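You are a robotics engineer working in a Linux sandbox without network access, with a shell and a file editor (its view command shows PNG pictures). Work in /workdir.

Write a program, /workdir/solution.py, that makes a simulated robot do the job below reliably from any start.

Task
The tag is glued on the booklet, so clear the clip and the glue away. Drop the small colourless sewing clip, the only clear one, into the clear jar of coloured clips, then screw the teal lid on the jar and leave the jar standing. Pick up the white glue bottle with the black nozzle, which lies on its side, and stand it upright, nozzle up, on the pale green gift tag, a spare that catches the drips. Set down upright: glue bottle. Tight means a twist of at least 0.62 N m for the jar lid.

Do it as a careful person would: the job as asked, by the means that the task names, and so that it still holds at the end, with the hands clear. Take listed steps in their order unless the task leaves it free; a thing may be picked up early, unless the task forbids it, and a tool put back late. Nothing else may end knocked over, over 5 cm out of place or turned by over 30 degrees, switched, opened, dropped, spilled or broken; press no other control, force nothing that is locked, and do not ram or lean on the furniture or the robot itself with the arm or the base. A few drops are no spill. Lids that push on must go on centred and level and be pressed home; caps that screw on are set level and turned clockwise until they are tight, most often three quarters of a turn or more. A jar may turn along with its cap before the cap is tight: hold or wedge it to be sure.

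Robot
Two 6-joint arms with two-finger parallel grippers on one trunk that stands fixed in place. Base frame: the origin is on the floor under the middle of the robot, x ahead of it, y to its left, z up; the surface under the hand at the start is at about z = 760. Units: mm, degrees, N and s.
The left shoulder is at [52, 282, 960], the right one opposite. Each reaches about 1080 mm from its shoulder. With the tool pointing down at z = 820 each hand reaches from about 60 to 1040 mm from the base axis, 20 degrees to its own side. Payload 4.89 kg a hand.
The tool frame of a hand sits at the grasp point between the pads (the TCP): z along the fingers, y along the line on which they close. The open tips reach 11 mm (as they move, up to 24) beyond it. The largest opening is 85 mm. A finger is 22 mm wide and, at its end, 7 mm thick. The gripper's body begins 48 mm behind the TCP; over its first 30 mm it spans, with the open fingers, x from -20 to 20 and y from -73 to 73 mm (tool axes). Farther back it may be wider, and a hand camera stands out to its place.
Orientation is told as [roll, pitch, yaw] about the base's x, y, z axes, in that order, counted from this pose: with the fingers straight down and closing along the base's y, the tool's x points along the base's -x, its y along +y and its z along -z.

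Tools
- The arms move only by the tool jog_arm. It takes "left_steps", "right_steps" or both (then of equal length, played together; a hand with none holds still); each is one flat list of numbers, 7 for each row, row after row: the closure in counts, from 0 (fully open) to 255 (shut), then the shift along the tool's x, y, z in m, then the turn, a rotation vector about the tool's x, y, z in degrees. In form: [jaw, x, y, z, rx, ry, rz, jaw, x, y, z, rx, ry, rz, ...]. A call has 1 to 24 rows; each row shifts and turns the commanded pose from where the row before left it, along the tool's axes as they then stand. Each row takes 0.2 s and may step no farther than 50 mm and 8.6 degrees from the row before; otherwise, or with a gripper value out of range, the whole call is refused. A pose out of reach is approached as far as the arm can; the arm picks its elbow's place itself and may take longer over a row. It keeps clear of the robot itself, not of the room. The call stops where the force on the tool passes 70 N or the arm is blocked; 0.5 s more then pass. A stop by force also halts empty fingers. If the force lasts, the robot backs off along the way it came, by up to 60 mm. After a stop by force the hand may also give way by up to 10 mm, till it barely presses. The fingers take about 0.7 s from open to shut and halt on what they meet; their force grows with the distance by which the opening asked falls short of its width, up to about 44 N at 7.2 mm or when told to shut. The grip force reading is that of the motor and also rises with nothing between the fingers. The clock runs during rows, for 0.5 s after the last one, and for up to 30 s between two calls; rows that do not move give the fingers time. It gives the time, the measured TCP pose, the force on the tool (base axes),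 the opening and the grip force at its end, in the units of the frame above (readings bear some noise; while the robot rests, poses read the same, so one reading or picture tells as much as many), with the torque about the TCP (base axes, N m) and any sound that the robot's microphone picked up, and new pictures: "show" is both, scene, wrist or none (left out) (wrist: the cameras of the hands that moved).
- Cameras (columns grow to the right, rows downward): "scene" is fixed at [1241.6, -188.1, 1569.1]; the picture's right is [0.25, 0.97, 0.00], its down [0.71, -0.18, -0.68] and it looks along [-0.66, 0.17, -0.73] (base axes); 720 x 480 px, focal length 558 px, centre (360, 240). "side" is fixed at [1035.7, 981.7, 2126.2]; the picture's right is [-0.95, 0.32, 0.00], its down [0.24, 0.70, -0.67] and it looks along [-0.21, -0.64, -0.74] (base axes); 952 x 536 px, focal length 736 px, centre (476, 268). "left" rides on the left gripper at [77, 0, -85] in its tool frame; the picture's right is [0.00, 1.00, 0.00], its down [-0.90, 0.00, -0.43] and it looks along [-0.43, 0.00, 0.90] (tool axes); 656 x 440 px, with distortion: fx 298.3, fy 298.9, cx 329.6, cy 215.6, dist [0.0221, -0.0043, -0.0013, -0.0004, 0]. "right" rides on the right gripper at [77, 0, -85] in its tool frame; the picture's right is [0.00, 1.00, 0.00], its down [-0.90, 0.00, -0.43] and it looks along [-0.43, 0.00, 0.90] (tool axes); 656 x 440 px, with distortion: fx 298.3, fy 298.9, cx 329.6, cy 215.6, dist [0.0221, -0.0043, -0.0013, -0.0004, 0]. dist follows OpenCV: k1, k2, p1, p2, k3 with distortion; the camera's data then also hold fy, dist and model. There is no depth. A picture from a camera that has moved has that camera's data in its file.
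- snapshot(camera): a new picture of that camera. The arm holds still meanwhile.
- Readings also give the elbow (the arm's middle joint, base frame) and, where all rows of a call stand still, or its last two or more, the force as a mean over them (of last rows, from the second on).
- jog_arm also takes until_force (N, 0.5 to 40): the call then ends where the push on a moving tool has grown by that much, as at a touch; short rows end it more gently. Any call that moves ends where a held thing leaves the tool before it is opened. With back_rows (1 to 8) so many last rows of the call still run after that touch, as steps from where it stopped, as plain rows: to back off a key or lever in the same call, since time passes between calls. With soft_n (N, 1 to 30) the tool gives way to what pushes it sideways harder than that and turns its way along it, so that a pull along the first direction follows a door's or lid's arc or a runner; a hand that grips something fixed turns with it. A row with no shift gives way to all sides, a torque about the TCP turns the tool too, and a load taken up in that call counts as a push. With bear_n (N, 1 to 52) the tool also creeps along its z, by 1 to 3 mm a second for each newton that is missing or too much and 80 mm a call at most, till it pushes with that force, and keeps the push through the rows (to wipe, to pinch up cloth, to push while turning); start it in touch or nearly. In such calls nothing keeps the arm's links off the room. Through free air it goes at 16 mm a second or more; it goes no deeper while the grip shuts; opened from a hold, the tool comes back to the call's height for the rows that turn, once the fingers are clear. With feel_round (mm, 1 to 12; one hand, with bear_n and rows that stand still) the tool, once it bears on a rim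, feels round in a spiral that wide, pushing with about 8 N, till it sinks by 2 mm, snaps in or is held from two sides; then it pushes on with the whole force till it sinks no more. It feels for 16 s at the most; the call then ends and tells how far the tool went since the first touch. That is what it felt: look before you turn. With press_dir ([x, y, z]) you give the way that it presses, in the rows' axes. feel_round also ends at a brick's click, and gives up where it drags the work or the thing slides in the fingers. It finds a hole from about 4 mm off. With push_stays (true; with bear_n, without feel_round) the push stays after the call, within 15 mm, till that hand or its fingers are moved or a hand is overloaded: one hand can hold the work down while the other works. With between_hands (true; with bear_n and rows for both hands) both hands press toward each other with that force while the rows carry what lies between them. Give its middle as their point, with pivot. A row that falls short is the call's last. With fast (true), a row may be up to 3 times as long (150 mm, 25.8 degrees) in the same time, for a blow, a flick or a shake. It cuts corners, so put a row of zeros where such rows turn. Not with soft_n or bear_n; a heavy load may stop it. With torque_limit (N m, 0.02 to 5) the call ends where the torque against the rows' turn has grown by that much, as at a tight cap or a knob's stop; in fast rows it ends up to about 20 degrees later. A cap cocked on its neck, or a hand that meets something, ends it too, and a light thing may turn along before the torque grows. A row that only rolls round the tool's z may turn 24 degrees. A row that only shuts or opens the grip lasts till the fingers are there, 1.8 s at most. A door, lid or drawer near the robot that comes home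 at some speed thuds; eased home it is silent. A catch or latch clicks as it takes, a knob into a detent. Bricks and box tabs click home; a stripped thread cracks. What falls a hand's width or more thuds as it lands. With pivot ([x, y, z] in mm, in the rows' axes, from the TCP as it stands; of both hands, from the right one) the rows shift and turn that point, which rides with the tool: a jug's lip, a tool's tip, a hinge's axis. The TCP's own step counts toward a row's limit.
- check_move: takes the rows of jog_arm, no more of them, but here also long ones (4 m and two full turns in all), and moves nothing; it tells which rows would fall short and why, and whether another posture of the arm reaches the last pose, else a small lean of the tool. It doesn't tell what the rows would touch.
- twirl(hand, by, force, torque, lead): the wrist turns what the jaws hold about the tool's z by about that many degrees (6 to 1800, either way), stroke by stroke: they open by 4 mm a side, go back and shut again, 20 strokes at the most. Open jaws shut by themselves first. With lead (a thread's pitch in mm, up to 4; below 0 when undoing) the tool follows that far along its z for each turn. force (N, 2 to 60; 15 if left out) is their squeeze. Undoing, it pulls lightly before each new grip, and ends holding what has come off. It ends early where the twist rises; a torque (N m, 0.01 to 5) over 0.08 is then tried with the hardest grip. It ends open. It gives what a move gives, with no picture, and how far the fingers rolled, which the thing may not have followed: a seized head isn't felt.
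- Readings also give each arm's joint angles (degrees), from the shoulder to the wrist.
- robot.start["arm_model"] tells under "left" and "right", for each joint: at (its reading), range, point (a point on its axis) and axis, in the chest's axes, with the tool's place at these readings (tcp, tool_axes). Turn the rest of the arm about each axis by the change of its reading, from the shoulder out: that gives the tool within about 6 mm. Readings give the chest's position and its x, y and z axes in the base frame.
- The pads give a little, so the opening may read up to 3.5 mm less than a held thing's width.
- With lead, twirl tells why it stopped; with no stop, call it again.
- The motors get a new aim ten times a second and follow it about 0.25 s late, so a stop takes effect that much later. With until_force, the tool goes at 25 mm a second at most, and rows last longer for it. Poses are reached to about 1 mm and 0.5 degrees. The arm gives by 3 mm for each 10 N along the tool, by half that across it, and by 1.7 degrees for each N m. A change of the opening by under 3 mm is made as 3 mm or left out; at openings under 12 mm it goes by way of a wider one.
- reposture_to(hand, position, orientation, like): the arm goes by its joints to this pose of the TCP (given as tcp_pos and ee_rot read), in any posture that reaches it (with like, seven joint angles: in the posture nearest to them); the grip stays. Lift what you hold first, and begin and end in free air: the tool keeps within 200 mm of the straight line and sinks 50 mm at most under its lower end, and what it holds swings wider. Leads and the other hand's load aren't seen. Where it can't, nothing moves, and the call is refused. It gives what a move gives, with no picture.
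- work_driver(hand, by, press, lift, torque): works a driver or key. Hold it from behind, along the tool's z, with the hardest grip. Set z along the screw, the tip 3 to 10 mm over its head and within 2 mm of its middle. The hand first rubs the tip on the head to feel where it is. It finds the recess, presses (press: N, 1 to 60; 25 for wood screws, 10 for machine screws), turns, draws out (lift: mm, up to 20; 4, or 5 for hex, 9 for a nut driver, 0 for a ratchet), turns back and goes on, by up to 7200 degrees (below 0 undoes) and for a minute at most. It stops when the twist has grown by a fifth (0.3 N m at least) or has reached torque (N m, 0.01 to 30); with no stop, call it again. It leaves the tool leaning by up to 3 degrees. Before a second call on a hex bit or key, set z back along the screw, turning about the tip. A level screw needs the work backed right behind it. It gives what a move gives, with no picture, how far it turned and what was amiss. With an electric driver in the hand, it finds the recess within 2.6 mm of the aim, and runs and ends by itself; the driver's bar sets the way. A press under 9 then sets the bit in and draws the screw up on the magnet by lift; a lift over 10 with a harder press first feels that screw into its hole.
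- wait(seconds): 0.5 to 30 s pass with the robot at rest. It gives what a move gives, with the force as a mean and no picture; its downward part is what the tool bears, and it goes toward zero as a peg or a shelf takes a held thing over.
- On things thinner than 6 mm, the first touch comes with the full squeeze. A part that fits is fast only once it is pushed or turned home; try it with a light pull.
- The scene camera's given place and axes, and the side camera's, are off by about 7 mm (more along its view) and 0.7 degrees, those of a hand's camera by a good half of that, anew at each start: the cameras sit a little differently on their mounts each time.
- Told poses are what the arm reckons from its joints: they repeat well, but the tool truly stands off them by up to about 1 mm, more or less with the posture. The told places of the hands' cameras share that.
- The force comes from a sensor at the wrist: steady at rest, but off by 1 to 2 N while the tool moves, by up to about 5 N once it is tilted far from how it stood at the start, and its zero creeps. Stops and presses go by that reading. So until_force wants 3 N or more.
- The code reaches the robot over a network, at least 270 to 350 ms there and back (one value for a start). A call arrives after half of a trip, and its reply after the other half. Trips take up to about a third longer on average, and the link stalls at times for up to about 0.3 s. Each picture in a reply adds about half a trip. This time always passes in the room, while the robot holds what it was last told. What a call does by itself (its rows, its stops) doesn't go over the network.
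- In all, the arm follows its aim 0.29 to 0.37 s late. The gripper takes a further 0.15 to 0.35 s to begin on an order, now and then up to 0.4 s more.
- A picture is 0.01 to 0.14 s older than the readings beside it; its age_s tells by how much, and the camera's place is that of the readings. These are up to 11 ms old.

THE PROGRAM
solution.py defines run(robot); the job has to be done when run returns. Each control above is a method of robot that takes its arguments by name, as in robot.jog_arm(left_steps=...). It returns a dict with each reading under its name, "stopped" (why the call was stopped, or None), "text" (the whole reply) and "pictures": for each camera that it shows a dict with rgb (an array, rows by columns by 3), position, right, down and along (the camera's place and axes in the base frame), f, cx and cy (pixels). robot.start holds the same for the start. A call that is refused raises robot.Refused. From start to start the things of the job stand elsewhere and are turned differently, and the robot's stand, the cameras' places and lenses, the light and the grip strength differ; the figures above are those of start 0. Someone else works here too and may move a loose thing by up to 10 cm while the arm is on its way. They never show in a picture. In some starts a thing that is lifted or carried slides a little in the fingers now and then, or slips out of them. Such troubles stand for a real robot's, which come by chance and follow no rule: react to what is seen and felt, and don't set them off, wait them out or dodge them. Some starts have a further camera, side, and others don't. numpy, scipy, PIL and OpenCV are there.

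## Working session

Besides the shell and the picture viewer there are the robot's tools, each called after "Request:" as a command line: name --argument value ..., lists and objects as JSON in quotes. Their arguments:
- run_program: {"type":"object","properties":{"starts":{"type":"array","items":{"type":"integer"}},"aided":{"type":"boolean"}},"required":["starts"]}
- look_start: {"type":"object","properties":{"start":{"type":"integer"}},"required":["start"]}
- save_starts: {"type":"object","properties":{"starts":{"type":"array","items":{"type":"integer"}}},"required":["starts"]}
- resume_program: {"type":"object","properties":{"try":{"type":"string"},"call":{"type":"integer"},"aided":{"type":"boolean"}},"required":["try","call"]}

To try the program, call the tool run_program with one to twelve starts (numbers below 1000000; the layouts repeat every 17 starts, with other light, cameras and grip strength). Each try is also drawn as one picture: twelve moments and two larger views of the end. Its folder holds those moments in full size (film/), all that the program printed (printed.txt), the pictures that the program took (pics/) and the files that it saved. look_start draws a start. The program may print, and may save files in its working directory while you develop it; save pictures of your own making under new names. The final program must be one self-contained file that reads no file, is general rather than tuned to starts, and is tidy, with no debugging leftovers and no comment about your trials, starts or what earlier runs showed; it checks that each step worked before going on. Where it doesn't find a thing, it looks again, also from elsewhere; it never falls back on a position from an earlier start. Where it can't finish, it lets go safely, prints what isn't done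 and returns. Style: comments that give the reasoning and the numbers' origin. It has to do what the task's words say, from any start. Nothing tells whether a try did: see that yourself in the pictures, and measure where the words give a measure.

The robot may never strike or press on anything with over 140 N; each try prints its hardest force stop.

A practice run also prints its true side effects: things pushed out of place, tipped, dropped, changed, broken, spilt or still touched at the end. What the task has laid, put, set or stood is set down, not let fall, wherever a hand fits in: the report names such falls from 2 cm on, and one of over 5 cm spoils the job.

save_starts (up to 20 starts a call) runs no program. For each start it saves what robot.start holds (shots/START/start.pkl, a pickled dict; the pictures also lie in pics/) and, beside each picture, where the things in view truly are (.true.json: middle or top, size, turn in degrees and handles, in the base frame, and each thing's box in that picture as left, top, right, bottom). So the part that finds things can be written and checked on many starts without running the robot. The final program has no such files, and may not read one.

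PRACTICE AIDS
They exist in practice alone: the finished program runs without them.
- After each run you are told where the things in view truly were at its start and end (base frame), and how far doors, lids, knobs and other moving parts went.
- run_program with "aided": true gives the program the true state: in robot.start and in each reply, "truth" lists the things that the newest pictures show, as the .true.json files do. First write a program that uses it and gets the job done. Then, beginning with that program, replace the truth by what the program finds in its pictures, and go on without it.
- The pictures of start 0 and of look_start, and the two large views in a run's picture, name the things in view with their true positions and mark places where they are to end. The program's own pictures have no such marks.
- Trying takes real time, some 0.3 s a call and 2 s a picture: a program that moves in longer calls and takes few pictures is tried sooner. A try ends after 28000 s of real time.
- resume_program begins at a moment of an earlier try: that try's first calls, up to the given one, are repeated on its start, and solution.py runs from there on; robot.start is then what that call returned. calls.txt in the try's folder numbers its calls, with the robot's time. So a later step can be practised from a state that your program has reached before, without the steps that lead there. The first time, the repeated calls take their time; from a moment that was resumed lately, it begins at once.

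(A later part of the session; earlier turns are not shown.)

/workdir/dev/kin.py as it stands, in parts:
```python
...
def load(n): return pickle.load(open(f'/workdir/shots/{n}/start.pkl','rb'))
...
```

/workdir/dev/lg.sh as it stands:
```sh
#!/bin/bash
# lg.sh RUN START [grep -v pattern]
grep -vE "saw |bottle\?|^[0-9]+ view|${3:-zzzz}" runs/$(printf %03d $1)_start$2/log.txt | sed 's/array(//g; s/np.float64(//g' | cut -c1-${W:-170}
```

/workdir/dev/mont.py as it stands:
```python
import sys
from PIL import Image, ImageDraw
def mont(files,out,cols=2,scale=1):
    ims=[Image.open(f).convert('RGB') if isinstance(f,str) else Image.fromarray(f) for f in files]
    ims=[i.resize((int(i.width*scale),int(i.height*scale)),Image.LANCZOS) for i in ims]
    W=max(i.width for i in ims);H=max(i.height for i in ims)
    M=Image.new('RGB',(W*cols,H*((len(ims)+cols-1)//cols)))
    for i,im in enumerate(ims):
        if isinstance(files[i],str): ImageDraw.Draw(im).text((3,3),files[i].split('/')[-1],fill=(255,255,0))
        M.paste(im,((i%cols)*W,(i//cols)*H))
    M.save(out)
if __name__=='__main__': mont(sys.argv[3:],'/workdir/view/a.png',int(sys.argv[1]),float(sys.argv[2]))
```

Request:
run_program --starts '[44,45,46,47,48,49,50,51,52,53,54,55]'

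```text
start 44: the program ran to its end; ended at 361 s after 203 calls; force stops 0; side effects: none; picture: runs/034_start44/film.png
truly, at the start (base frame, mm): sewing clip middle [863.0, 113.0, 765.0], turned -33.0 degrees; clip jar middle [750.0, 80.0, 793.0], turned -90.0 degrees; glue bottle middle [951.0, 64.0, 782.0], turned 146.0 degrees; plain gift tag middle [618.0, -7.0, 760.0], turned -71.0 degrees; tag end middle [592.0, -16.0, 760.0], turned to 0.0 degrees (shut 0.0, open 80.0); clip jaw middle [749.0, 76.0, 789.0], turned to -0.0 degrees (shut 0.0, open 32.0); sewing clip middle [752.0, 78.0, 789.0], turned -90.0 degrees; clip jaw middle [752.0, 72.0, 779.0], turned to -0.0 degrees (shut 0.0, open 32.0); sewing clip middle [750.0, 75.0, 779.0], turned 0.0 degrees; clip jaw middle [737.0, 78.0, 769.0], turned to -0.0 degrees (shut 0.0, open 32.0); clip jaw middle [752.0, 85.0, 779.0], turned to -0.0 degrees (shut 0.0, open 32.0); jar lid middle [750.0, 210.0, 766.0], turned -90.0 degrees; sewing clip middle [750.0, 88.0, 779.0], turned 0.0 degrees; clip jaw middle [751.0, 82.0, 769.0], turned to -0.0 degrees (shut 0.0, open 32.0); clip jaw middle [762.0, 78.0, 769.0], turned to -0.0 degrees (shut 0.0, open 32.0); sewing clip middle [764.0, 80.0, 769.0], turned -90.0 degrees
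truly, at the end (base frame, mm): sewing clip middle [735.0, 86.0, 787.0], turned 69.0 degrees; clip jar middle [750.0, 80.0, 793.0], turned -90.0 degrees; glue bottle middle [609.0, -13.0, 835.0], turned 150.0 degrees; plain gift tag middle [618.0, -7.0, 760.0], turned -71.0 degrees
truly, parts that move: tag end turns from 0 (shut) to 80 (open) degrees: 0 at the start, 0 to 0.2 on the way, 0 at the end; clip jaw turns from 0 (shut) to 32 (open) degrees: -0 at the start, -0 to -0 on the way, -0 at the end; clip jaw turns from 0 (shut) to 32 (open) degrees: -0 at the start, -0 to -0 on the way, -0 at the end; clip jaw turns from 0 (shut) to 32 (open) degrees: -0 at the start, -0 to -0 on the way, -0 at the end; clip jaw turns from 0 (shut) to 32 (open) degrees: -0 at the start, -0 to -0 on the way, -0 at the end; clip jaw turns from 0 (shut) to 32 (open) degrees: -0 at the start, -0 to -0 on the way, -0 at the end; clip jaw turns from 0 (shut) to 32 (open) degrees: -0 at the start, -0 to -0 on the way, -0 at the end; clip jaw turns from 0 (shut) to 32 (open) degrees: -0 at the start, -0 to -0 on the way, -0 at the end
Done.

start 45: the program ran to its end; ended at 378 s after 206 calls; force stops 0; side effects: none; picture: runs/034_start45/film.png
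truly, at the start (base frame, mm): sewing clip middle [862.0, 205.0, 765.0], turned -73.0 degrees; clip jar middle [750.0, 30.0, 793.0], turned -90.0 degrees; glue bottle middle [951.0, 14.0, 782.0], turned 146.0 degrees; plain gift tag middle [571.0, -294.0, 760.0], turned 47.0 degrees; jar lid middle [750.0, 160.0, 766.0], turned -90.0 degrees; tag end middle [591.0, -312.0, 760.0], turned to 0.0 degrees (shut 0.0, open 80.0); clip jaw middle [863.0, 203.0, 767.0], turned to -0.0 degrees (shut 0.0, open 32.0); sewing clip middle [750.0, 38.0, 779.0], turned 0.0 degrees; sewing clip middle [752.0, 28.0, 789.0], turned -90.0 degrees; clip jaw middle [749.0, 26.0, 789.0], turned to -0.0 degrees (shut 0.0, open 32.0); clip jaw middle [752.0, 35.0, 779.0], turned to -0.0 degrees (shut 0.0, open 32.0); sewing clip middle [750.0, 25.0, 779.0], turned 0.0 degrees; sewing clip middle [739.0, 30.0, 769.0], turned -90.0 degrees; clip jaw middle [737.0, 28.0, 769.0], turned to -0.0 degrees (shut 0.0, open 32.0); clip jaw middle [752.0, 22.0, 779.0], turned to -0.0 degrees (shut 0.0, open 32.0); plain gift tag middle [860.0, 462.0, 760.0], turned 38.0 degrees
truly, at the end (base frame, mm): sewing clip middle [734.0, 30.0, 791.0], turned 165.0 degrees; clip jar middle [749.0, 30.0, 793.0], turned -89.0 degrees; glue bottle middle [576.0, -302.0, 835.0], turned 150.0 degrees; plain gift tag middle [571.0, -294.0, 760.0], turned 47.0 degrees
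truly, parts that move: tag end turns from 0 (shut) to 80 (open) degrees: 0 at the start, 0 to 0 on the way, 0 at the end; clip jaw turns from 0 (shut) to 32 (open) degrees: -0 at the start, -0 to -0 on the way, -0 at the end; clip jaw turns from 0 (shut) to 32 (open) degrees: -0 at the start, -0 to -0 on the way, -0 at the end; clip jaw turns from 0 (shut) to 32 (open) degrees: -0 at the start, -0 to -0 on the way, -0 at the end; clip jaw turns from 0 (shut) to 32 (open) degrees: -0 at the start, -0 to -0 on the way, -0 at the end; clip jaw turns from 0 (shut) to 32 (open) degrees: -0 at the start, -0 to -0 on the way, -0 at the end; tin lid turns from 0 (shut) to 115 (open) degrees: -0 at the start, -0 to -0 on the way, -0 at the end; clip jaw turns from 0 (shut) to 32 (open) degrees: 2 at the start, 2 to 2 on the way, 2 at the end
Done.

start 46: the program ran to its end; ended at 361 s after 203 calls; force stops 0; side effects: none; picture: runs/034_start46/film.png
truly, at the start (base frame, mm): sewing clip middle [871.0, 45.0, 765.0], turned -96.0 degrees; clip jar middle [750.0, 30.0, 793.0], turned -90.0 degrees; glue bottle middle [951.0, 14.0, 782.0], turned 146.0 degrees; plain gift tag middle [589.0, -91.0, 760.0], turned -4.0 degrees; jar lid middle [750.0, 160.0, 766.0], turned -90.0 degrees; sewing clip middle [752.0, 28.0, 789.0], turned -90.0 degrees; clip jaw middle [749.0, 26.0, 789.0], turned to -0.0 degrees (shut 0.0, open 32.0); sewing clip middle [750.0, 38.0, 779.0], turned 0.0 degrees; clip jaw middle [752.0, 35.0, 779.0], turned to -0.0 degrees (shut 0.0, open 32.0); tag end middle [587.0, -118.0, 760.0], turned to 0.0 degrees (shut 0.0, open 80.0); sewing clip middle [750.0, 25.0, 779.0], turned 0.0 degrees; clip jaw middle [752.0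, 22.0, 779.0], turned to -0.0 degrees (shut 0.0, open 32.0); sewing clip middle [739.0, 30.0, 769.0], turned -90.0 degrees; clip jaw middle [737.0, 28.0, 769.0], turned to -0.0 degrees (shut 0.0, open 32.0); clip jaw middle [751.0, 32.0, 769.0], turned to -0.0 degrees (shut 0.0, open 32.0); sewing clip middle [764.0, 30.0, 769.0], turned -90.0 degrees
truly, at the end (base frame, mm): sewing clip middle [732.0, 28.0, 778.0], turned -161.0 degrees; clip jar middle [750.0, 30.0, 793.0], turned -89.0 degrees; glue bottle middle [588.0, -100.0, 835.0], turned 149.0 degrees; plain gift tag middle [589.0, -91.0, 760.0], turned -4.0 degrees
truly, parts that move: clip jaw turns from 0 (shut) to 32 (open) degrees: -0 at the start, -0 to -0 on the way, -0 at the end; clip jaw turns from 0 (shut) to 32 (open) degrees: -0 at the start, -0 to -0 on the way, -0 at the end; tag end turns from 0 (shut) to 80 (open) degrees: 0 at the start, -0.1 to 0.1 on the way, 0.1 at the end; clip jaw turns from 0 (shut) to 32 (open) degrees: -0 at the start, -0 to -0 on the way, -0 at the end; clip jaw turns from 0 (shut) to 32 (open) degrees: -0 at the start, -0 to -0 on the way, -0 at the end; clip jaw turns from 0 (shut) to 32 (open) degrees: -0 at the start, -0 to -0 on the way, -0 at the end; clip jaw turns from 0 (shut) to 32 (open) degrees: -0 at the start, -0 to -0 on the way, -0 at the end; clip jaw turns from 0 (shut) to 32 (open) degrees: -0 at the start, -0 to -0 on the way, -0 at the end
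Done.

start 47: the program ran to its end; ended at 396 s after 225 calls; force stops 0; side effects: none; picture: runs/034_start47/film.png
truly, at the start (base frame, mm): sewing clip middle [911.0, 171.0, 765.0], turned -132.0 degrees; clip jar middle [800.0, 30.0, 793.0], turned -90.0 degrees; glue bottle middle [1001.0, 14.0, 782.0], turned 146.0 degrees; plain gift tag middle [774.0, -271.0, 760.0], turned 157.0 degrees; tag end middle [784.0, -246.0, 760.0], turned to 0.0 degrees (shut 0.0, open 80.0); clip jaw middle [799.0, 26.0, 789.0], turned to -0.0 degrees (shut 0.0, open 32.0); sewing clip middle [802.0, 28.0, 789.0], turned -90.0 degrees; clip jaw middle [802.0, 22.0, 779.0], turned to -0.0 degrees (shut 0.0, open 32.0); sewing clip middle [800.0, 25.0, 779.0], turned 0.0 degrees; jar lid middle [800.0, 160.0, 766.0], turned -90.0 degrees; clip jaw middle [787.0, 28.0, 769.0], turned to -0.0 degrees (shut 0.0, open 32.0); sewing clip middle [789.0, 30.0, 769.0], turned -90.0 degrees; clip jaw middle [802.0, 35.0, 779.0], turned to -0.0 degrees (shut 0.0, open 32.0); sewing clip middle [800.0, 38.0, 779.0], turned 0.0 degrees; clip jaw middle [801.0, 32.0, 769.0], turned to -0.0 degrees (shut 0.0, open 32.0); clip jaw middle [812.0, 28.0, 769.0], turned to -0.0 degrees (shut 0.0, open 32.0)
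truly, at the end (base frame, mm): sewing clip middle [783.0, 31.0, 778.0], turned -166.0 degrees; clip jar middle [801.0, 31.0, 793.0], turned -94.0 degrees; glue bottle middle [775.0, -264.0, 835.0], turned 150.0 degrees; plain gift tag middle [774.0, -271.0, 760.0], turned 158.0 degrees
truly, parts that move: tag end turns from 0 (shut) to 80 (open) degrees: 0 at the start, 0 to 0.2 on the way, 0 at the end; clip jaw turns from 0 (shut) to 32 (open) degrees: -0 at the start, -0 to -0 on the way, -0 at the end; clip jaw turns from 0 (shut) to 32 (open) degrees: -0 at the start, -0 to -0 on the way, -0 at the end; clip jaw turns from 0 (shut) to 32 (open) degrees: -0 at the start, -0 to -0 on the way, -0 at the end; clip jaw turns from 0 (shut) to 32 (open) degrees: -0 at the start, -0 to -0 on the way, -0 at the end; clip jaw turns from 0 (shut) to 32 (open) degrees: -0 at the start, -0 to -0 on the way, -0 at the end; clip jaw turns from 0 (shut) to 32 (open) degrees: -0 at the start, -0 to -0 on the way, -0 at the end; clip jaw turns from 0 (shut) to 32 (open) degrees: -0 at the start, -0 to -0 on the way, -0 at the end
Done.

start 48: the program ran to its end; ended at 369 s after 210 calls; force stops 0; side effects: none; picture: runs/034_start48/film.png
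truly, at the start (base frame, mm): sewing clip middle [873.0, 229.0, 765.0], turned -128.0 degrees; clip jar middle [750.0, 30.0, 793.0], turned -90.0 degrees; glue bottle middle [951.0, 14.0, 782.0], turned 146.0 degrees; plain gift tag middle [593.0, -83.0, 760.0], turned 137.0 degrees; tag end middle [612.0, -63.0, 760.0], turned to 0.0 degrees (shut 0.0, open 80.0); clip jaw middle [749.0, 26.0, 789.0], turned to -0.0 degrees (shut 0.0, open 32.0); pear card middle [925.0, -218.0, 776.0], turned 23.0 degrees; sewing clip middle [752.0, 28.0, 789.0], turned -90.0 degrees; clip jaw middle [752.0, 22.0, 779.0], turned to -0.0 degrees (shut 0.0, open 32.0); sewing clip middle [750.0, 25.0, 779.0], turned 0.0 degrees; clip jaw middle [737.0, 28.0, 769.0], turned to -0.0 degrees (shut 0.0, open 32.0); offcut card middle [929.0, -271.0, 760.0], turned 19.0 degrees; clip jaw middle [752.0, 35.0, 779.0], turned to -0.0 degrees (shut 0.0, open 32.0); sewing clip middle [750.0, 38.0, 779.0], turned 0.0 degrees; clip jaw middle [751.0, 32.0, 769.0], turned to -0.0 degrees (shut 0.0, open 32.0); clip jaw middle [762.0, 28.0, 769.0], turned to -0.0 degrees (shut 0.0, open 32.0)
truly, at the end (base frame, mm): sewing clip middle [736.0, 19.0, 777.0], turned 163.0 degrees; clip jar middle [750.0, 29.0, 793.0], turned -88.0 degrees; glue bottle middle [600.0, -77.0, 835.0], turned 150.0 degrees; plain gift tag middle [593.0, -83.0, 760.0], turned 137.0 degrees
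truly, parts that move: tag end turns from 0 (shut) to 80 (open) degrees: 0 at the start, 0 to 0.2 on the way, 0.1 at the end; clip jaw turns from 0 (shut) to 32 (open) degrees: -0 at the start, -0 to -0 on the way, -0 at the end; clip jaw turns from 0 (shut) to 32 (open) degrees: -0 at the start, -0 to -0 on the way, -0 at the end; clip jaw turns from 0 (shut) to 32 (open) degrees: -0 at the start, -0 to -0 on the way, -0 at the end; clip jaw turns from 0 (shut) to 32 (open) degrees: -0 at the start, -0 to -0 on the way, -0 at the end; clip jaw turns from 0 (shut) to 32 (open) degrees: -0 at the start, -0 to -0 on the way, -0 at the end; clip jaw turns from 0 (shut) to 32 (open) degrees: -0 at the start, -0 to -0 on the way, -0 at the end; clip jaw turns from 0 (shut) to 32 (open) degrees: -0 at the start, -0 to -0 on the way, -0 at the end
Done.

start 49: the program ran to its end; ended at 422 s after 224 calls; force stops 0; side effects: none; picture: runs/034_start49/film.png
truly, at the start (base frame, mm): sewing clip middle [920.0, 171.0, 765.0], turned -110.0 degrees; clip jar middle [800.0, 30.0, 793.0], turned -90.0 degrees; glue bottle middle [1001.0, 14.0, 782.0], turned 146.0 degrees; plain gift tag middle [731.0, -302.0, 760.0], turned 51.0 degrees; jar lid middle [800.0, 160.0, 766.0], turned -90.0 degrees; clip jaw middle [919.0, 169.0, 767.0], turned to -0.0 degrees (shut 0.0, open 32.0); sewing clip middle [800.0, 38.0, 779.0], turned 0.0 degrees; sewing clip middle [802.0, 28.0, 789.0], turned -90.0 degrees; clip jaw middle [799.0, 26.0, 789.0], turned to -0.0 degrees (shut 0.0, open 32.0); clip jaw middle [802.0, 35.0, 779.0], turned to -0.0 degrees (shut 0.0, open 32.0); sewing clip middle [800.0, 25.0, 779.0], turned 0.0 degrees; sewing clip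 middle [789.0, 30.0, 769.0], turned -90.0 degrees; clip jaw middle [787.0, 28.0, 769.0], turned to -0.0 degrees (shut 0.0, open 32.0); clip jaw middle [802.0, 22.0, 779.0], turned to -0.0 degrees (shut 0.0, open 32.0); plain gift tag middle [910.0, 462.0, 760.0], turned 38.0 degrees; tag end middle [926.0, 440.0, 760.0], turned to 0.0 degrees (shut 0.0, open 80.0)
truly, at the end (base frame, mm): sewing clip middle [792.0, 37.0, 794.0], turned -50.0 degrees; clip jar middle [801.0, 30.0, 793.0], turned -89.0 degrees; glue bottle middle [737.0, -310.0, 835.0], turned 180.0 degrees; plain gift tag middle [731.0, -302.0, 760.0], turned 51.0 degrees
truly, parts that move: clip jaw turns from 0 (shut) to 32 (open) degrees: -0 at the start, -0 to -0 on the way, -0 at the end; clip jaw turns from 0 (shut) to 32 (open) degrees: -0 at the start, -0 to -0 on the way, -0 at the end; clip jaw turns from 0 (shut) to 32 (open) degrees: -0 at the start, -0 to -0 on the way, -0 at the end; clip jaw turns from 0 (shut) to 32 (open) degrees: -0 at the start, -0 to -0 on the way, -0 at the end; clip jaw turns from 0 (shut) to 32 (open) degrees: -0 at the start, -0 to -0 on the way, -0 at the end; tag end turns from 0 (shut) to 80 (open) degrees: 0 at the start, 0 to 0.2 on the way, 0.1 at the end; clip jaw turns from 0 (shut) to 32 (open) degrees: -0 at the start, -0 to -0 on the way, -0 at the end; clip jaw turns from 0 (shut) to 32 (open) degrees: 2 at the start, 2 to 2 on the way, 2 at the end
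Could not drop the clear clip into the jar: the fingers shut to 0 mm, which is not the clip.
Done.

start 50: the program ran to its end; ended at 509 s after 282 calls; force stops 0; side effects: none; picture: runs/034_start50/film.png
truly, at the start (base frame, mm): sewing clip middle [850.0, 24.0, 765.0], turned -112.0 degrees; clip jar middle [750.0, 30.0, 793.0], turned -90.0 degrees; glue bottle middle [951.0, 14.0, 782.0], turned 146.0 degrees; plain gift tag middle [657.0, -307.0, 760.0], turned -39.0 degrees; tag end middle [640.0, -328.0, 760.0], turned to 0.0 degrees (shut 0.0, open 80.0); jar lid middle [750.0, 160.0, 766.0], turned -90.0 degrees; clip jaw middle [749.0, 26.0, 789.0], turned to -0.0 degrees (shut 0.0, open 32.0); sewing clip middle [752.0, 28.0, 789.0], turned -90.0 degrees; clip jaw middle [752.0, 22.0, 779.0], turned to -0.0 degrees (shut 0.0, open 32.0); sewing clip middle [750.0, 25.0, 779.0], turned 0.0 degrees; sewing clip middle [750.0, 38.0, 779.0], turned 0.0 degrees; clip jaw middle [737.0, 28.0, 769.0], turned to -0.0 degrees (shut 0.0, open 32.0); clip jaw middle [752.0, 35.0, 779.0], turned to -0.0 degrees (shut 0.0, open 32.0); sewing clip middle [739.0, 30.0, 769.0], turned -90.0 degrees; clip jaw middle [751.0, 32.0, 769.0], turned to -0.0 degrees (shut 0.0, open 32.0); clip jaw middle [762.0, 28.0, 769.0], turned to -0.0 degrees (shut 0.0, open 32.0)
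truly, at the end (base frame, mm): sewing clip middle [741.0, 15.0, 769.0], turned 175.0 degrees; clip jar middle [750.0, 31.0, 793.0], turned -89.0 degrees; glue bottle middle [716.0, -230.0, 780.0], turned -24.0 degrees; plain gift tag middle [657.0, -307.0, 760.0], turned -39.0 degrees
truly, parts that move: tag end turns from 0 (shut) to 80 (open) degrees: 0 at the start, 0 to 0 on the way, 0 at the end; clip jaw turns from 0 (shut) to 32 (open) degrees: -0 at the start, -0 to -0 on the way, -0 at the end; clip jaw turns from 0 (shut) to 32 (open) degrees: -0 at the start, -0 to -0 on the way, -0 at the end; clip jaw turns from 0 (shut) to 32 (open) degrees: -0 at the start, -0 to -0 on the way, -0 at the end; clip jaw turns from 0 (shut) to 32 (open) degrees: -0 at the start, -0 to -0 on the way, -0 at the end; clip jaw turns from 0 (shut) to 32 (open) degrees: -0 at the start, -0 to -0 on the way, -0 at the end; clip jaw turns from 0 (shut) to 32 (open) degrees: -0 at the start, -0 to -0 on the way, -0 at the end; tin lid turns from 0 (shut) to 115 (open) degrees: -0 at the start, -0 to -0 on the way, -0 at the end
Could not stand the glue bottle on the green tag: the bottle is not where it should be.
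Could not stand the glue bottle on the green tag: the bottle is not where it should be.
Could not stand the glue bottle on the green tag: the bottle is not where it should be.
Could not stand the glue bottle on the green tag: the bottle is not where it should be.
Could not stand the glue bottle on the green tag: the bottle is not where it should be.
Could not stand the glue bottle on the green tag: the bottle is not where it should be.
Could not stand the glue bottle on the green tag: the bottle is not where it should be.
Could not stand the glue bottle on the green tag: the bottle is not where it should be.
Could not stand the glue bottle on the green tag: the bottle is not where it should be.
Not done: stand the glue bottle on the green tag.

start 51: the program ran to its end; ended at 402 s after 214 calls; force stops 0; side effects: none; picture: runs/034_start51/film.png
truly, at the start (base frame, mm): sewing clip middle [915.0, 132.0, 765.0], turned -6.0 degrees; clip jar middle [750.0, 30.0, 793.0], turned -90.0 degrees; glue bottle middle [951.0, 14.0, 782.0], turned 146.0 degrees; plain gift tag middle [684.0, -191.0, 760.0], turned -86.0 degrees; tag end middle [657.0, -192.0, 760.0], turned to 0.0 degrees (shut 0.0, open 80.0); jar lid middle [750.0, 160.0, 766.0], turned -90.0 degrees; clip jaw middle [749.0, 26.0, 789.0], turned to -0.0 degrees (shut 0.0, open 32.0); sewing clip middle [752.0, 28.0, 789.0], turned -90.0 degrees; sewing clip middle [750.0, 38.0, 779.0], turned 0.0 degrees; clip jaw middle [752.0, 22.0, 779.0], turned to -0.0 degrees (shut 0.0, open 32.0); clip jaw middle [752.0, 35.0, 779.0], turned to -0.0 degrees (shut 0.0, open 32.0); clip jaw middle [737.0, 28.0, 769.0], turned to -0.0 degrees (shut 0.0, open 32.0)
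truly, at the end (base frame, mm): sewing clip middle [766.0, 31.0, 776.0], turned 15.0 degrees; clip jar middle [750.0, 29.0, 793.0], turned -89.0 degrees; glue bottle middle [675.0, -193.0, 835.0], turned -111.0 degrees; plain gift tag middle [684.0, -191.0, 760.0], turned -86.0 degrees
truly, parts that move: tag end turns from 0 (shut) to 80 (open) degrees: 0 at the start, 0 to 0.2 on the way, 0 at the end; clip jaw turns from 0 (shut) to 32 (open) degrees: -0 at the start, -0 to -0 on the way, -0 at the end; clip jaw turns from 0 (shut) to 32 (open) degrees: -0 at the start, -0 to -0 on the way, -0 at the end; clip jaw turns from 0 (shut) to 32 (open) degrees: -0 at the start, -0 to -0 on the way, -0 at the end; clip jaw turns from 0 (shut) to 32 (open) degrees: -0 at the start, -0 to -0 on the way, -0 at the end; clip jaw turns from 0 (shut) to 32 (open) degrees: -0 at the start, -0 to -0 on the way, -0 at the end; clip jaw turns from 0 (shut) to 32 (open) degrees: -0 at the start, -0 to -0 on the way, -0 at the end; tin lid turns from 0 (shut) to 115 (open) degrees: -0 at the start, -0 to -0 on the way, -0 at the end
Could not stand the glue bottle on the green tag: the bottle is not where it should be.
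Done.

start 52: the program ran to its end; ended at 437 s after 252 calls; force stops 0; side effects: none; picture: runs/034_start52/film.png
truly, at the start (base frame, mm): sewing clip middle [849.0, -7.0, 765.0], turned -61.0 degrees; clip jar middle [750.0, 30.0, 793.0], turned -90.0 degrees; glue bottle middle [951.0, 14.0, 782.0], turned 146.0 degrees; plain gift tag middle [566.0, -57.0, 760.0], turned -105.0 degrees; jar lid middle [750.0, 160.0, 766.0], turned -90.0 degrees; tag end middle [540.0, -50.0, 760.0], turned to 0.0 degrees (shut 0.0, open 80.0); clip jaw middle [749.0, 26.0, 789.0], turned to -0.0 degrees (shut 0.0, open 32.0); sewing clip middle [750.0, 38.0, 779.0], turned 0.0 degrees; sewing clip middle [752.0, 28.0, 789.0], turned -90.0 degrees
truly, at the end (base frame, mm): sewing clip middle [735.0, 30.0, 791.0], turned 172.0 degrees; clip jar middle [750.0, 30.0, 793.0], turned -89.0 degrees; glue bottle middle [557.0, -54.0, 835.0], turned -15.0 degrees; plain gift tag middle [566.0, -57.0, 760.0], turned -105.0 degrees
truly, parts that move: tag end turns from 0 (shut) to 80 (open) degrees: 0 at the start, 0 to 0.2 on the way, 0 at the end; clip jaw turns from 0 (shut) to 32 (open) degrees: -0 at the start, -0 to -0 on the way, -0 at the end; clip jaw turns from 0 (shut) to 32 (open) degrees: -0 at the start, -0 to -0 on the way, -0 at the end; clip jaw turns from 0 (shut) to 32 (open) degrees: -0 at the start, -0 to -0 on the way, -0 at the end; clip jaw turns from 0 (shut) to 32 (open) degrees: -0 at the start, -0 to -0 on the way, -0 at the end; clip jaw turns from 0 (shut) to 32 (open) degrees: -0 at the start, -0 to -0 on the way, -0 at the end; clip jaw turns from 0 (shut) to 32 (open) degrees: -0 at the start, -0 to -0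 on the way, -0 at the end; clip jaw turns from 0 (shut) to 32 (open) degrees: -0 at the start, -0 to -0 on the way, -0 at the end
Could not stand the glue bottle on the green tag: the bottle is not where it should be.
Could not stand the glue bottle on the green tag: the right arm fell short of [547. -55. 860.].
Done.

start 53: the program ran to its end; ended at 380 s after 217 calls; force stops 0; side effects: none; picture: runs/034_start53/film.png
truly, at the start (base frame, mm): sewing clip middle [860.0, 1.0, 765.0], turned -163.0 degrees; clip jar middle [750.0, 30.0, 793.0], turned -90.0 degrees; glue bottle middle [951.0, 14.0, 782.0], turned 146.0 degrees; plain gift tag middle [684.0, -351.0, 760.0], turned 14.0 degrees; tag end middle [690.0, -377.0, 760.0], turned to 0.0 degrees (shut 0.0, open 80.0); jar lid middle [750.0, 160.0, 766.0], turned -90.0 degrees; clip jaw middle [749.0, 26.0, 789.0], turned to -0.0 degrees (shut 0.0, open 32.0); sewing clip middle [752.0, 28.0, 789.0], turned -90.0 degrees; clip jaw middle [752.0, 22.0, 779.0], turned to -0.0 degrees (shut 0.0, open 32.0)
truly, at the end (base frame, mm): sewing clip middle [734.0, 25.0, 777.0], turned 161.0 degrees; clip jar middle [750.0, 30.0, 793.0], turned -90.0 degrees; glue bottle middle [686.0, -358.0, 835.0], turned 150.0 degrees; plain gift tag middle [684.0, -351.0, 760.0], turned 14.0 degrees
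truly, parts that move: tag end turns from 0 (shut) to 80 (open) degrees: 0 at the start, -0.1 to 0.1 on the way, 0.1 at the end; clip jaw turns from 0 (shut) to 32 (open) degrees: -0 at the start, -0 to -0 on the way, -0 at the end; clip jaw turns from 0 (shut) to 32 (open) degrees: -0 at the start, -0 to -0 on the way, -0 at the end; clip jaw turns from 0 (shut) to 32 (open) degrees: -0 at the start, -0 to -0 on the way, -0 at the end; clip jaw turns from 0 (shut) to 32 (open) degrees: -0 at the start, -0 to -0 on the way, -0 at the end; clip jaw turns from 0 (shut) to 32 (open) degrees: -0 at the start, -0 to -0 on the way, -0 at the end; clip jaw turns from 0 (shut) to 32 (open) degrees: -0 at the start, -0 to -0 on the way, -0 at the end; clip jaw turns from 0 (shut) to 32 (open) degrees: 2 at the start, 2 to 2 on the way, 2 at the end
Could not stand the glue bottle on the green tag: the bottle is not where it should be.
Done.

start 54: the program ran to its end; ended at 401 s after 227 calls; force stops 0; side effects: none; picture: runs/034_start54/film.png
truly, at the start (base frame, mm): sewing clip middle [862.0, 168.0, 765.0], turned 98.0 degrees; clip jar middle [750.0, 80.0, 793.0], turned -90.0 degrees; glue bottle middle [951.0, 64.0, 782.0], turned 146.0 degrees; plain gift tag middle [597.0, -288.0, 760.0], turned -166.0 degrees; jar lid middle [750.0, 210.0, 766.0], turned -90.0 degrees; sewing clip middle [750.0, 88.0, 779.0], turned 0.0 degrees; clip jaw middle [749.0, 76.0, 789.0], turned to -0.0 degrees (shut 0.0, open 32.0); sewing clip middle [752.0, 78.0, 789.0], turned -90.0 degrees; tag end middle [590.0, -262.0, 760.0], turned to 0.0 degrees (shut 0.0, open 80.0); clip jaw middle [752.0, 85.0, 779.0], turned to -0.0 degrees (shut 0.0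, open 32.0); sewing clip middle [750.0, 75.0, 779.0], turned 0.0 degrees; clip jaw middle [737.0, 78.0, 769.0], turned to -0.0 degrees (shut 0.0, open 32.0); sewing clip middle [739.0, 80.0, 769.0], turned -90.0 degrees; clip jaw middle [752.0, 72.0, 779.0], turned to -0.0 degrees (shut 0.0, open 32.0); clip jaw middle [762.0, 78.0, 769.0], turned to -0.0 degrees (shut 0.0, open 32.0); sewing clip middle [764.0, 80.0, 769.0], turned -90.0 degrees
truly, at the end (base frame, mm): sewing clip middle [734.0, 73.0, 767.0], turned 114.0 degrees; clip jar middle [749.0, 80.0, 793.0], turned -89.0 degrees; glue bottle middle [594.0, -281.0, 835.0], turned 150.0 degrees; plain gift tag middle [597.0, -288.0, 760.0], turned -166.0 degrees
truly, parts that move: clip jaw turns from 0 (shut) to 32 (open) degrees: -0 at the start, -0 to -0 on the way, -0 at the end; tag end turns from 0 (shut) to 80 (open) degrees: 0 at the start, 0 to 0 on the way, 0 at the end; clip jaw turns from 0 (shut) to 32 (open) degrees: -0 at the start, -0 to -0 on the way, -0 at the end; clip jaw turns from 0 (shut) to 32 (open) degrees: -0 at the start, -0 to -0 on the way, -0 at the end; clip jaw turns from 0 (shut) to 32 (open) degrees: -0 at the start, -0 to -0 on the way, -0 at the end; clip jaw turns from 0 (shut) to 32 (open) degrees: -0 at the start, -0 to -0 on the way, -0 at the end; clip jaw turns from 0 (shut) to 32 (open) degrees: -0 at the start, -0 to -0 on the way, -0 at the end; clip jaw turns from 0 (shut) to 32 (open) degrees: 2 at the start, 2 to 2 on the way, 2 at the end
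Could not stand the glue bottle on the green tag: the right arm was stopped in row 5 (right hand): the held thing left the tool; the commanded pose is now the measured one.
Done.

start 55: the program ran to its end; ended at 417 s after 230 calls; force stops 0; side effects: none; picture: runs/034_start55/film.png
truly, at the start (base frame, mm): sewing clip middle [851.0, 186.0, 765.0], turned -66.0 degrees; clip jar middle [750.0, 30.0, 793.0], turned -90.0 degrees; glue bottle middle [951.0, 14.0, 782.0], turned 146.0 degrees; plain gift tag middle [703.0, -325.0, 760.0], turned -31.0 degrees; tag end middle [689.0, -348.0, 760.0], turned to 0.0 degrees (shut 0.0, open 80.0); jar lid middle [750.0, 160.0, 766.0], turned -90.0 degrees; clip jaw middle [749.0, 27.0, 789.0], turned to -0.0 degrees (shut 0.0, open 32.0); sewing clip middle [750.0, 38.0, 779.0], turned 0.0 degrees; sewing clip middle [752.0, 29.0, 789.0], turned -90.0 degrees; clip jaw middle [752.0, 35.0, 779.0], turned to -0.0 degrees (shut 0.0, open 32.0); sewing clip middle [750.0, 25.0, 779.0], turned 0.0 degrees; clip jaw middle [737.0, 28.0, 769.0], turned to -0.0 degrees (shut 0.0, open 32.0); sewing clip middle [739.0, 30.0, 769.0], turned -90.0 degrees; clip jaw middle [752.0, 22.0, 779.0], turned to -0.0 degrees (shut 0.0, open 32.0); clip jaw middle [751.0, 32.0, 769.0], turned to -0.0 degrees (shut 0.0, open 32.0); clip jaw middle [762.0, 28.0, 769.0], turned to -0.0 degrees (shut 0.0, open 32.0)
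truly, at the end (base frame, mm): sewing clip middle [736.0, 36.0, 789.0], turned 110.0 degrees; clip jar middle [751.0, 30.0, 793.0], turned -88.0 degrees; glue bottle middle [697.0, -333.0, 835.0], turned 119.0 degrees; plain gift tag middle [703.0, -325.0, 760.0], turned -31.0 degrees
truly, parts that move: tag end turns from 0 (shut) to 80 (open) degrees: 0 at the start, 0 to 0.2 on the way, 0 at the end; clip jaw turns from 0 (shut) to 32 (open) degrees: -0 at the start, -0 to -0 on the way, -0 at the end; clip jaw turns from 0 (shut) to 32 (open) degrees: -0 at the start, -0 to -0 on the way, -0 at the end; clip jaw turns from 0 (shut) to 32 (open) degrees: -0 at the start, -0 to -0 on the way, -0 at the end; clip jaw turns from 0 (shut) to 32 (open) degrees: -0 at the start, -0 to -0 on the way, -0 at the end; clip jaw turns from 0 (shut) to 32 (open) degrees: -0 at the start, -0 to -0 on the way, -0 at the end; clip jaw turns from 0 (shut) to 32 (open) degrees: -0 at the start, -0 to -0 on the way, -0 at the end; clip jaw turns from 0 (shut) to 32 (open) degrees: -0 at the start, -0 to -0 on the way, -0 at the end
Could not stand the glue bottle on the green tag: the right arm was stopped in row 7 (right hand): the held thing left the tool; the commanded pose is now the measured one.
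Done.
```

```bash
cd /workdir && dev/lg.sh 34 50 'turn|press' | tail -75 | cut -c1-200; python3 - <<'E'
import json,glob
f=sorted(glob.glob('/workdir/shots/0/**/*scene*.true.json',recursive=True))[0]
for t in json.load(open(f)) if isinstance(json.load(open(f)),list) else json.load(open(f)).get('things',[]):
    if 'tag' in str(t.get('name')): print(t)
E
```

```text
25 mount left [76.43, -3.09, -91.17, -20.25, -19.73, 88.41]
57 mount right [80.16, -2.29, -89.8, -20.18, -19.92, 88.12]
57 clip [850.95, 24.52, 766.0] 72.475 right [850.95, 24.52, 786.24] (22.0), [ 0. ,  0. , 24.6]), (0, 0.0, 22.0))
71   close [(1.0521034023284979, [850.2,  25.2, 766. ]), 68.96249088763)]
81 grasp clip 10.0 [849.4, 25.3, 787.3]
88 over jar [750.26, 29.76, 760.0] [750.4, 29.2, 760.0]
94 at mouth [0.0, 0.4, 0.0] 0.082 [0.24, 0.24, 0.01]
105 plan right 110.0 -28.0
116 jar_in 0.111 [750.26, 30.96, 760.0] [750.06, 29.96, 760.0]
122 jar_in 0.089 [749.66, 31.96, 760.0] [750.26, 30.96, 760.0]
127 grasp jar 56.8 [752.6, 24.4, 788.8]
134 jar_in 0.111 [749.66, 29.76, 760.0] [749.66, 31.96, 760.0]
141 over lid [749.16, 159.77, 760.0] [750.13, 159.78, 760.0]
149 grasp lid 51.2 [749.6, 159.5, 784.3]
154 near [0.05, -0.61, -1.71] 0.959
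154 lid in hand [-0.59, -0.17, 25.71] [-0.01, -0.0, -1.0]
159 lid touch [0.21, -0.1, -2.14] [0.1, -0.4, 0.1]
169 miss [0.0, -1.6, -5.4] [0.5, -0.1, 0.0]
174 near [0.06, -0.15, -0.17] 1.0
174 seated ([749.7,  29.6, 818.8]), [-0.,  0.,  1.])) [749.66, 29.76, 819.0] [749.66, 29.76, 760.0]
179 grasp lid 52.0 [749.2, 30.0, 843.3]
195 grasp lid 51.6 [749.4, 30.0, 842.5]
212 grasp lid 51.2 [749.9, 29.8, 841.2]
228 grasp lid 50.8 [749.1, 29.5, 841.2]
245 jar_in 0.025 [750.26, 32.96, 760.0] [749.66, 29.76, 760.0]
275 lies at [-0.18000000715255737, -0.17000000178813934, -0.1599999964237213] [1.809999942779541, 1.9900000095367432, 2.059999942779541]
283 lies at [-0.17000000178813934, -0.18000000715255737, -0.1599999964237213] [1.7999999523162842, 2.059999942779541, 1.8600000143051147]
286 grasp bottle 36.4 [937.4, -8.4, 790.9]
295 set_down True [-0.21, 0.27, -1.13] [-0.4, -0.4, -1.1] [0.01, -0.06, -0.04]
316 lies at [-0.0, -0.029999999329447746, -0.07000000029802322] [0.019999999552965164, 0.07999999821186066, 0.5600000023841858]
316 TROUBLE the bottle is not where it should be
320 miss [-13.92, -17.96, -29.15] [-0.14, 0.5, -0.08]
321 miss [-13.82, -17.06, -27.35] [-0.24, 0.6, -0.08]
342 lies at [-0.12999999523162842, -0.11999999731779099, -0.11999999731779099] [0.20999999344348907, 0.25, 0.2800000011920929]
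342 TROUBLE the bottle is not where it should be
365 lies at [-0.11999999731779099, -0.10999999940395355, -0.10999999940395355] [0.20999999344348907, 0.27000001072883606, 0.28999999165534973]
365 TROUBLE the bottle is not where it should be
388 lies at [-0.11999999731779099, -0.10999999940395355, -0.10999999940395355] [0.23000000417232513, 0.2800000011920929, 0.28999999165534973]
388 TROUBLE the bottle is not where it should be
411 lies at [-0.12999999523162842, -0.11999999731779099, -0.11999999731779099] [0.1899999976158142, 0.2800000011920929, 0.28999999165534973]
411 TROUBLE the bottle is not where it should be
433 lies at [-0.12999999523162842, -0.11999999731779099, -0.10999999940395355] [0.1899999976158142, 0.25999999046325684, 0.27000001072883606]
433 TROUBLE the bottle is not where it should be
456 lies at [-0.12999999523162842, -0.11999999731779099, -0.10999999940395355] [0.20000000298023224, 0.25, 0.33000001311302185]
456 TROUBLE the bottle is not where it should be
464 miss [0.4, 1.7, 3.0] [-0.1, 0.1, -0.1]
478 lies at [-0.12999999523162842, -0.11999999731779099, -0.10999999940395355] [0.20000000298023224, 0.25999999046325684, 0.30000001192092896]
478 TROUBLE the bottle is not where it should be
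501 lies at [-0.11999999731779099, -0.11999999731779099, -0.11999999731779099] [0.20000000298023224, 0.27000001072883606, 0.28999999165534973]
501 TROUBLE the bottle is not where it should be
509 miss [-1.3, 3.0, 1.9] [0.0, -0.1, -0.2]
{'name': 'plain gift tag', 'centre': [684.0, -191.0, 760.0], 'size': [63.0, 37.0, 0.0], 'yaw': -86.0, 'tilt': 0, 'foot_top_z': [760.0, 760.0], 'box': [253, 311, 294, 338]}
{'name': 'tag end', 'centre': [657.0, -192.0, 760.0], 'moves': 'turns', 'axis': [-0.07, 1.0, 0.0], 'pivot': [666.0, -192.0, 760.0], 'now': 0.0, 'shut_open': [0.0, 80.0], 'box': [252, 304, 288, 320]}
```

View /workdir/runs/034_start50/film.png

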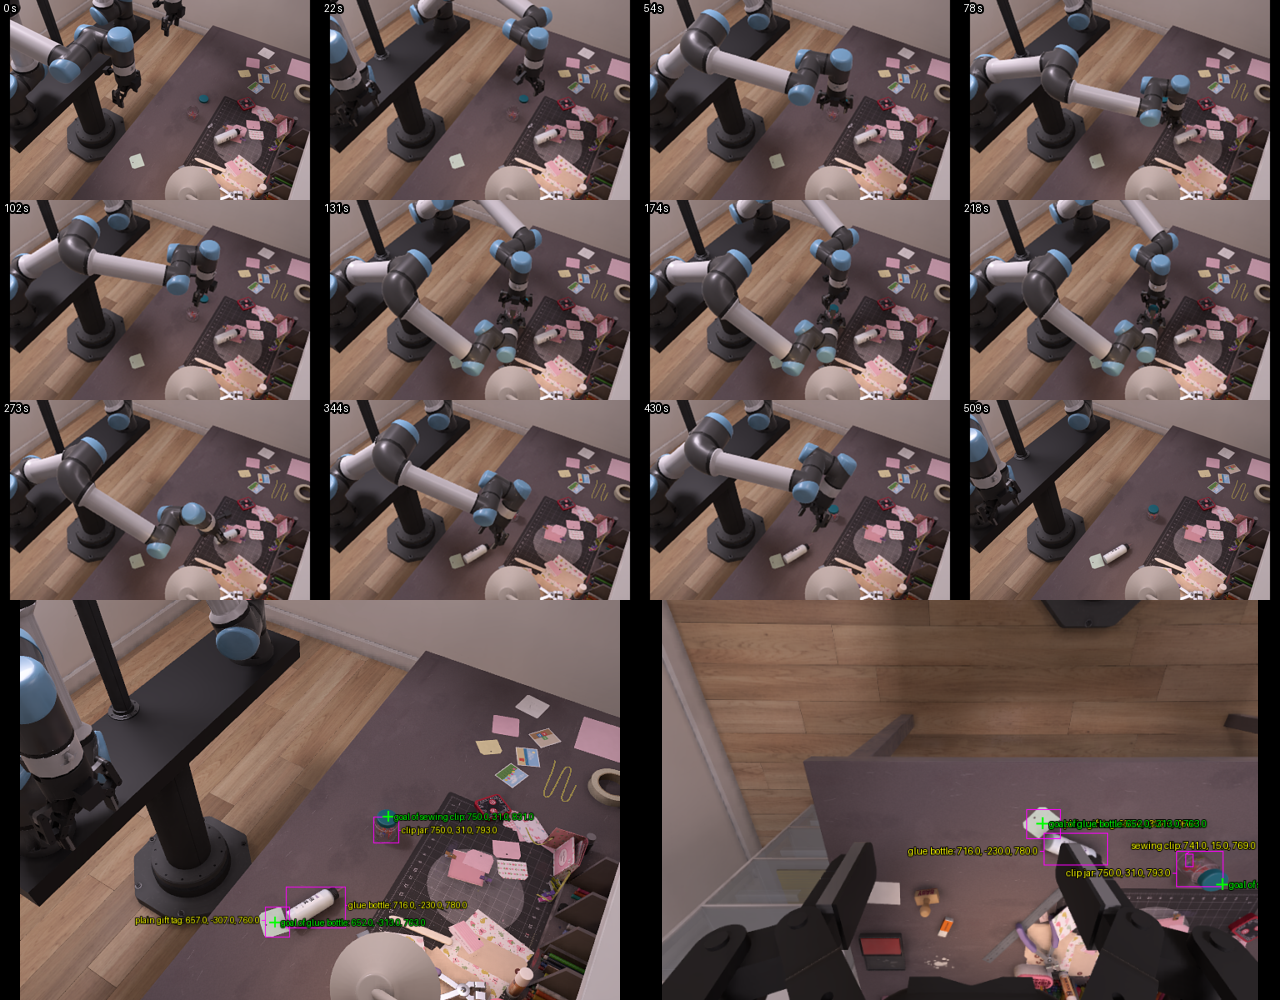

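```bash
cd /workdir && grep -nE 'view|saw' runs/034_start50/log.txt | sed -n '/^[0-9]*:29[0-9]/,$p' | head -30 | cut -c1-160; cat dev/sh.py; cat dev/off.py; for s in 51 52 53; do echo == $s; dev/lg.sh 34 $s 'turn|press' | sed -n '/lies at/,$p' | cut -c1-170; done
```

```text
# sh.py cols scale R:S:N ...
exec(open('/workdir/dev/off.py').read())
ims=[]
for a in sys.argv[3:]:
    r,s,ns=a.split(':')
    for n in ns.split(','):
        im=view(rundir(r,s),int(n)).rgb.copy(); cv2.putText(im,f'{s}:{n}',(5,20),0,0.7,(255,255,0),2); ims.append(im)
mont(ims,'view/a.png',int(sys.argv[1]),float(sys.argv[2]))
# offline helpers: loads the parts and saved views
import sys,glob,json,os,pickle,time
from PIL import Image
os.chdir('/workdir'); sys.path.insert(0,'/workdir/dev')
from mont import mont
for f in sorted(glob.glob('dev/p[1-9]_*.py')): exec(compile(open(f).read(),f,'exec'))
np.set_printoptions(precision=2,suppress=True,linewidth=200)
def dbg(*a): pass
def loud():
    global dbg
    dbg=print
def rundir(r,s): return f'runs/{int(r):03d}_start{s}'
def view(d,n):
    w=pickle.load(open(f'{d}/v{n:03d}.pkl','rb')); p=w['p']; p['rgb']=cv2.imdecode(p['rgb'],1)
    mount,tint=pickle.load(open(f'{d}/mount_{w["side"]}.pkl','rb'))
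    v=View(p,w['pos'],w['rot'],w['opening'],mount); v.balance(tint); v.rgb=p['rgb']; v.side=w['side']; v.opening_=w['opening']; return v
def allviews(d): return [view(d,int(f[-7:-4])) for f in sorted(glob.glob(d+'/v???.pkl'))]
def show(d,ns,cols=3,scale=0.8):
    ims=[]
    for n in ns:
        im=view(d,n).rgb.copy(); cv2.putText(im,str(n),(5,20),0,0.7,(255,255,0),2); ims.append(im)
    mont(ims,'view/a.png',cols,scale)
def truth(s):
    T={}
    for f in glob.glob(f'shots/{s%17}/pics/*.true.json'):
        for t in json.load(open(f))['things']:
            n=t['name']
            if n=='sewing clip' and (t['tilt']!=0 or t['foot_top_z'][0]!=762): continue
            if n in('plain gift tag','tag end') and t['centre'][1]>100: continue
            T[n]=t
    if 'jar lid' not in T: T['jar lid']={'centre':list(np.add(T['clip jar']['centre'],(0,130,-27)))}
    if 'glue bottle' not in T: T['glue bottle']={'centre':list(np.add(T['clip jar']['centre'],(201,-16,-11)))}
    return T
def rgbat(v,pts): return cv2.remap(v.rgb,v.pixels(pts).astype(np.float32),None,cv2.INTER_LINEAR)
class Fake:
    def __init__(s,n): s.start=pickle.load(open(f'shots/{n%17}/start.pkl','rb'))
def fakejob(n):
    J=Job(Fake(n)); T=truth(n); g=lambda k:np.array(T[k]['centre'],float)
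    J.jar=at(g('clip jar'),DESK); J.lid=at(g('jar lid'),DESK); J.bottle=(at(g('glue bottle')-73*heading(56),781),heading(56))
    J.tag=g('plain gift tag')+((g('tag end')-g('plain gift tag'))/3 if 'tag end' in T else 0)
    return J,T
== 51
291 lies at [-0.20000000298023224, -0.20000000298023224, -0.1899999976158142] [1.8700000047683716, 1.8300000429153442, 2.049999952316284]
299 lies at [-0.18000000715255737, -0.18000000715255737, -0.17000000178813934] [1.809999942779541, 1.9800000190734863, 2.049999952316284]
302 grasp bottle 36.4 [937.1, -8.9, 790.6]
312 set_down True [0.42, 0.01, -1.93] [0.1, -1.0, 1.8] [0.0, 0.02, 0.04]
336 lies at [-0.20000000298023224, -0.17000000178813934, -0.15000000596046448] [0.009999999776482582, 0.3700000047683716, 0.1599999964237213]
336 TROUBLE the bottle is not where it should be
361 lies at [-0.18000000715255737, -0.20000000298023224, -0.20999999344348907] [1.3700000047683716, 1.3600000143051147, 1.350000023841858]
369 lies at [-0.17000000178813934, -0.20000000298023224, -0.20000000298023224] [1.3600000143051147, 1.4199999570846558, 1.409999966621399]
372 grasp bottle 37.2 [750.2, -199.7, 790.6]
381 upright [0.75, -4.5, 1.75] 0.786 0.867
381 bottle in hand ([ 677.2, -186.8,  785.2]), [-0., -0.,  1.])) [675.23, -190.27, 760.0] [675.58, -191.57, 760.0]
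386 set_down True [0.76, 0.65, 0.3] [-0.2, -1.6, 2.2] [-0.17, 0.04, 0.03]
391 upright [-0.75, 4.0, 3.5] 0.682 0.795
391 on tag [22, 28] 1.0 0.0
== 52
278 lies at [-0.17000000178813934, -0.17000000178813934, -0.17000000178813934] [1.9299999475479126, 1.8600000143051147, 1.9500000476837158]
286 lies at [-0.17000000178813934, -0.17000000178813934, -0.17000000178813934] [1.9700000286102295, 1.8799999952316284, 1.7400000095367432]
288 grasp bottle 36.4 [936.8, -8.6, 790.3]
298 set_down True [-0.41, 0.37, -1.43] [0.4, 0.0, -1.5] [0.04, -0.01, 0.05]
321 lies at [0.03999999910593033, 0.05000000074505806, 0.019999999552965164] [0.05000000074505806, 0.05999999865889549, 0.10999999940395355]
321 TROUBLE the bottle is not where it should be
325 miss [-8.4, -12.18, -19.09] [-0.1, 0.2, -0.0]
326 miss [-9.1, -11.18, -16.49] [-0.1, 0.2, -0.0]
345 lies at [-0.18000000715255737, -0.18000000715255737, -0.18000000715255737] [1.409999966621399, 0.8999999761581421, 1.1399999856948853]
353 lies at [-0.18000000715255737, -0.18000000715255737, -0.18000000715255737] [1.3899999856948853, 0.8299999833106995, 1.0099999904632568]
355 grasp bottle 36.8 [658.0, -84.8, 790.8]
362 miss [-0.17, -0.86, 7.42] [-0.01, 0.71, 0.68]
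363 miss [-0.67, 1.14, -7.58] [0.17, -0.6, -0.23]
363 TROUBLE the right arm fell short of [547. -55. 860.]
398 lies at [-0.1599999964237213, -0.17000000178813934, -0.17000000178813934] [1.2899999618530273, 1.340000033378601, 1.2799999713897705]
407 lies at [-0.1599999964237213, -0.17000000178813934, -0.17000000178813934] [1.309999942779541, 1.350000023841858, 1.309999942779541]
409 grasp bottle 36.4 [618.9, -80.3, 790.4]
417 upright [0.25, -4.5, -2.75] 0.597 0.447
417 bottle in hand ([556.4, -53. , 786.7]), [-0.,  0.,  1.])) [556.86, -54.03, 760.0] [556.68, -54.66, 760.0]
422 set_down True [-0.36, 0.47, 1.81] [2.4, 0.4, 1.6] [-0.15, 0.12, 0.29]
427 upright [0.5, 2.75, 0.0] 0.512 0.408
427 on tag [19, 29] 1.0 0.0
== 53
274 lies at [-0.18000000715255737, -0.17000000178813934, -0.17000000178813934] [1.8300000429153442, 1.9900000095367432, 2.1500000953674316]
282 lies at [-0.17000000178813934, -0.17000000178813934, -0.17000000178813934] [1.6799999475479126, 1.8600000143051147, 2.009999990463257]
285 grasp bottle 36.8 [937.4, -8.2, 791.1]
294 set_down True [0.53, -0.36, 3.87] [0.3, -0.6, 0.3] [-0.01, 0.2, 0.06]
318 lies at [-0.1599999964237213, -0.15000000596046448, -0.14000000059604645] [-0.23000000417232513, -0.1899999976158142, -0.20000000298023224]
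318 TROUBLE the bottle is not where it should be
321 miss [-12.39, -16.93, -29.49] [-0.04, 0.3, -0.08]
322 miss [-13.59, -16.73, -26.79] [-0.14, 0.3, -0.08]
342 lies at [-0.12999999523162842, -0.12999999523162842, -0.12999999523162842] [1.2899999618530273, 1.340000033378601, 1.3899999856948853]
350 lies at [-0.12999999523162842, -0.12999999523162842, -0.11999999731779099] [1.340000033378601, 1.350000023841858, 1.3799999952316284]
353 grasp bottle 36.8 [684.8, -228.2, 791.3]
361 upright [0.25, -4.75, -4.0] 0.674 0.911
361 bottle in hand ([ 687.1, -357.7,  784.3]), [0. , 0.1, 1. ])) [686.31, -358.24, 760.0] [685.96, -359.82, 760.0]
366 set_down True [-0.49, 0.28, 1.68] [-0.7, -1.4, 3.1] [-0.14, 0.28, 0.06]
371 upright [1.0, 2.75, 3.0] 0.642 0.727
371 on tag [17, 29] 1.0 0.0
```

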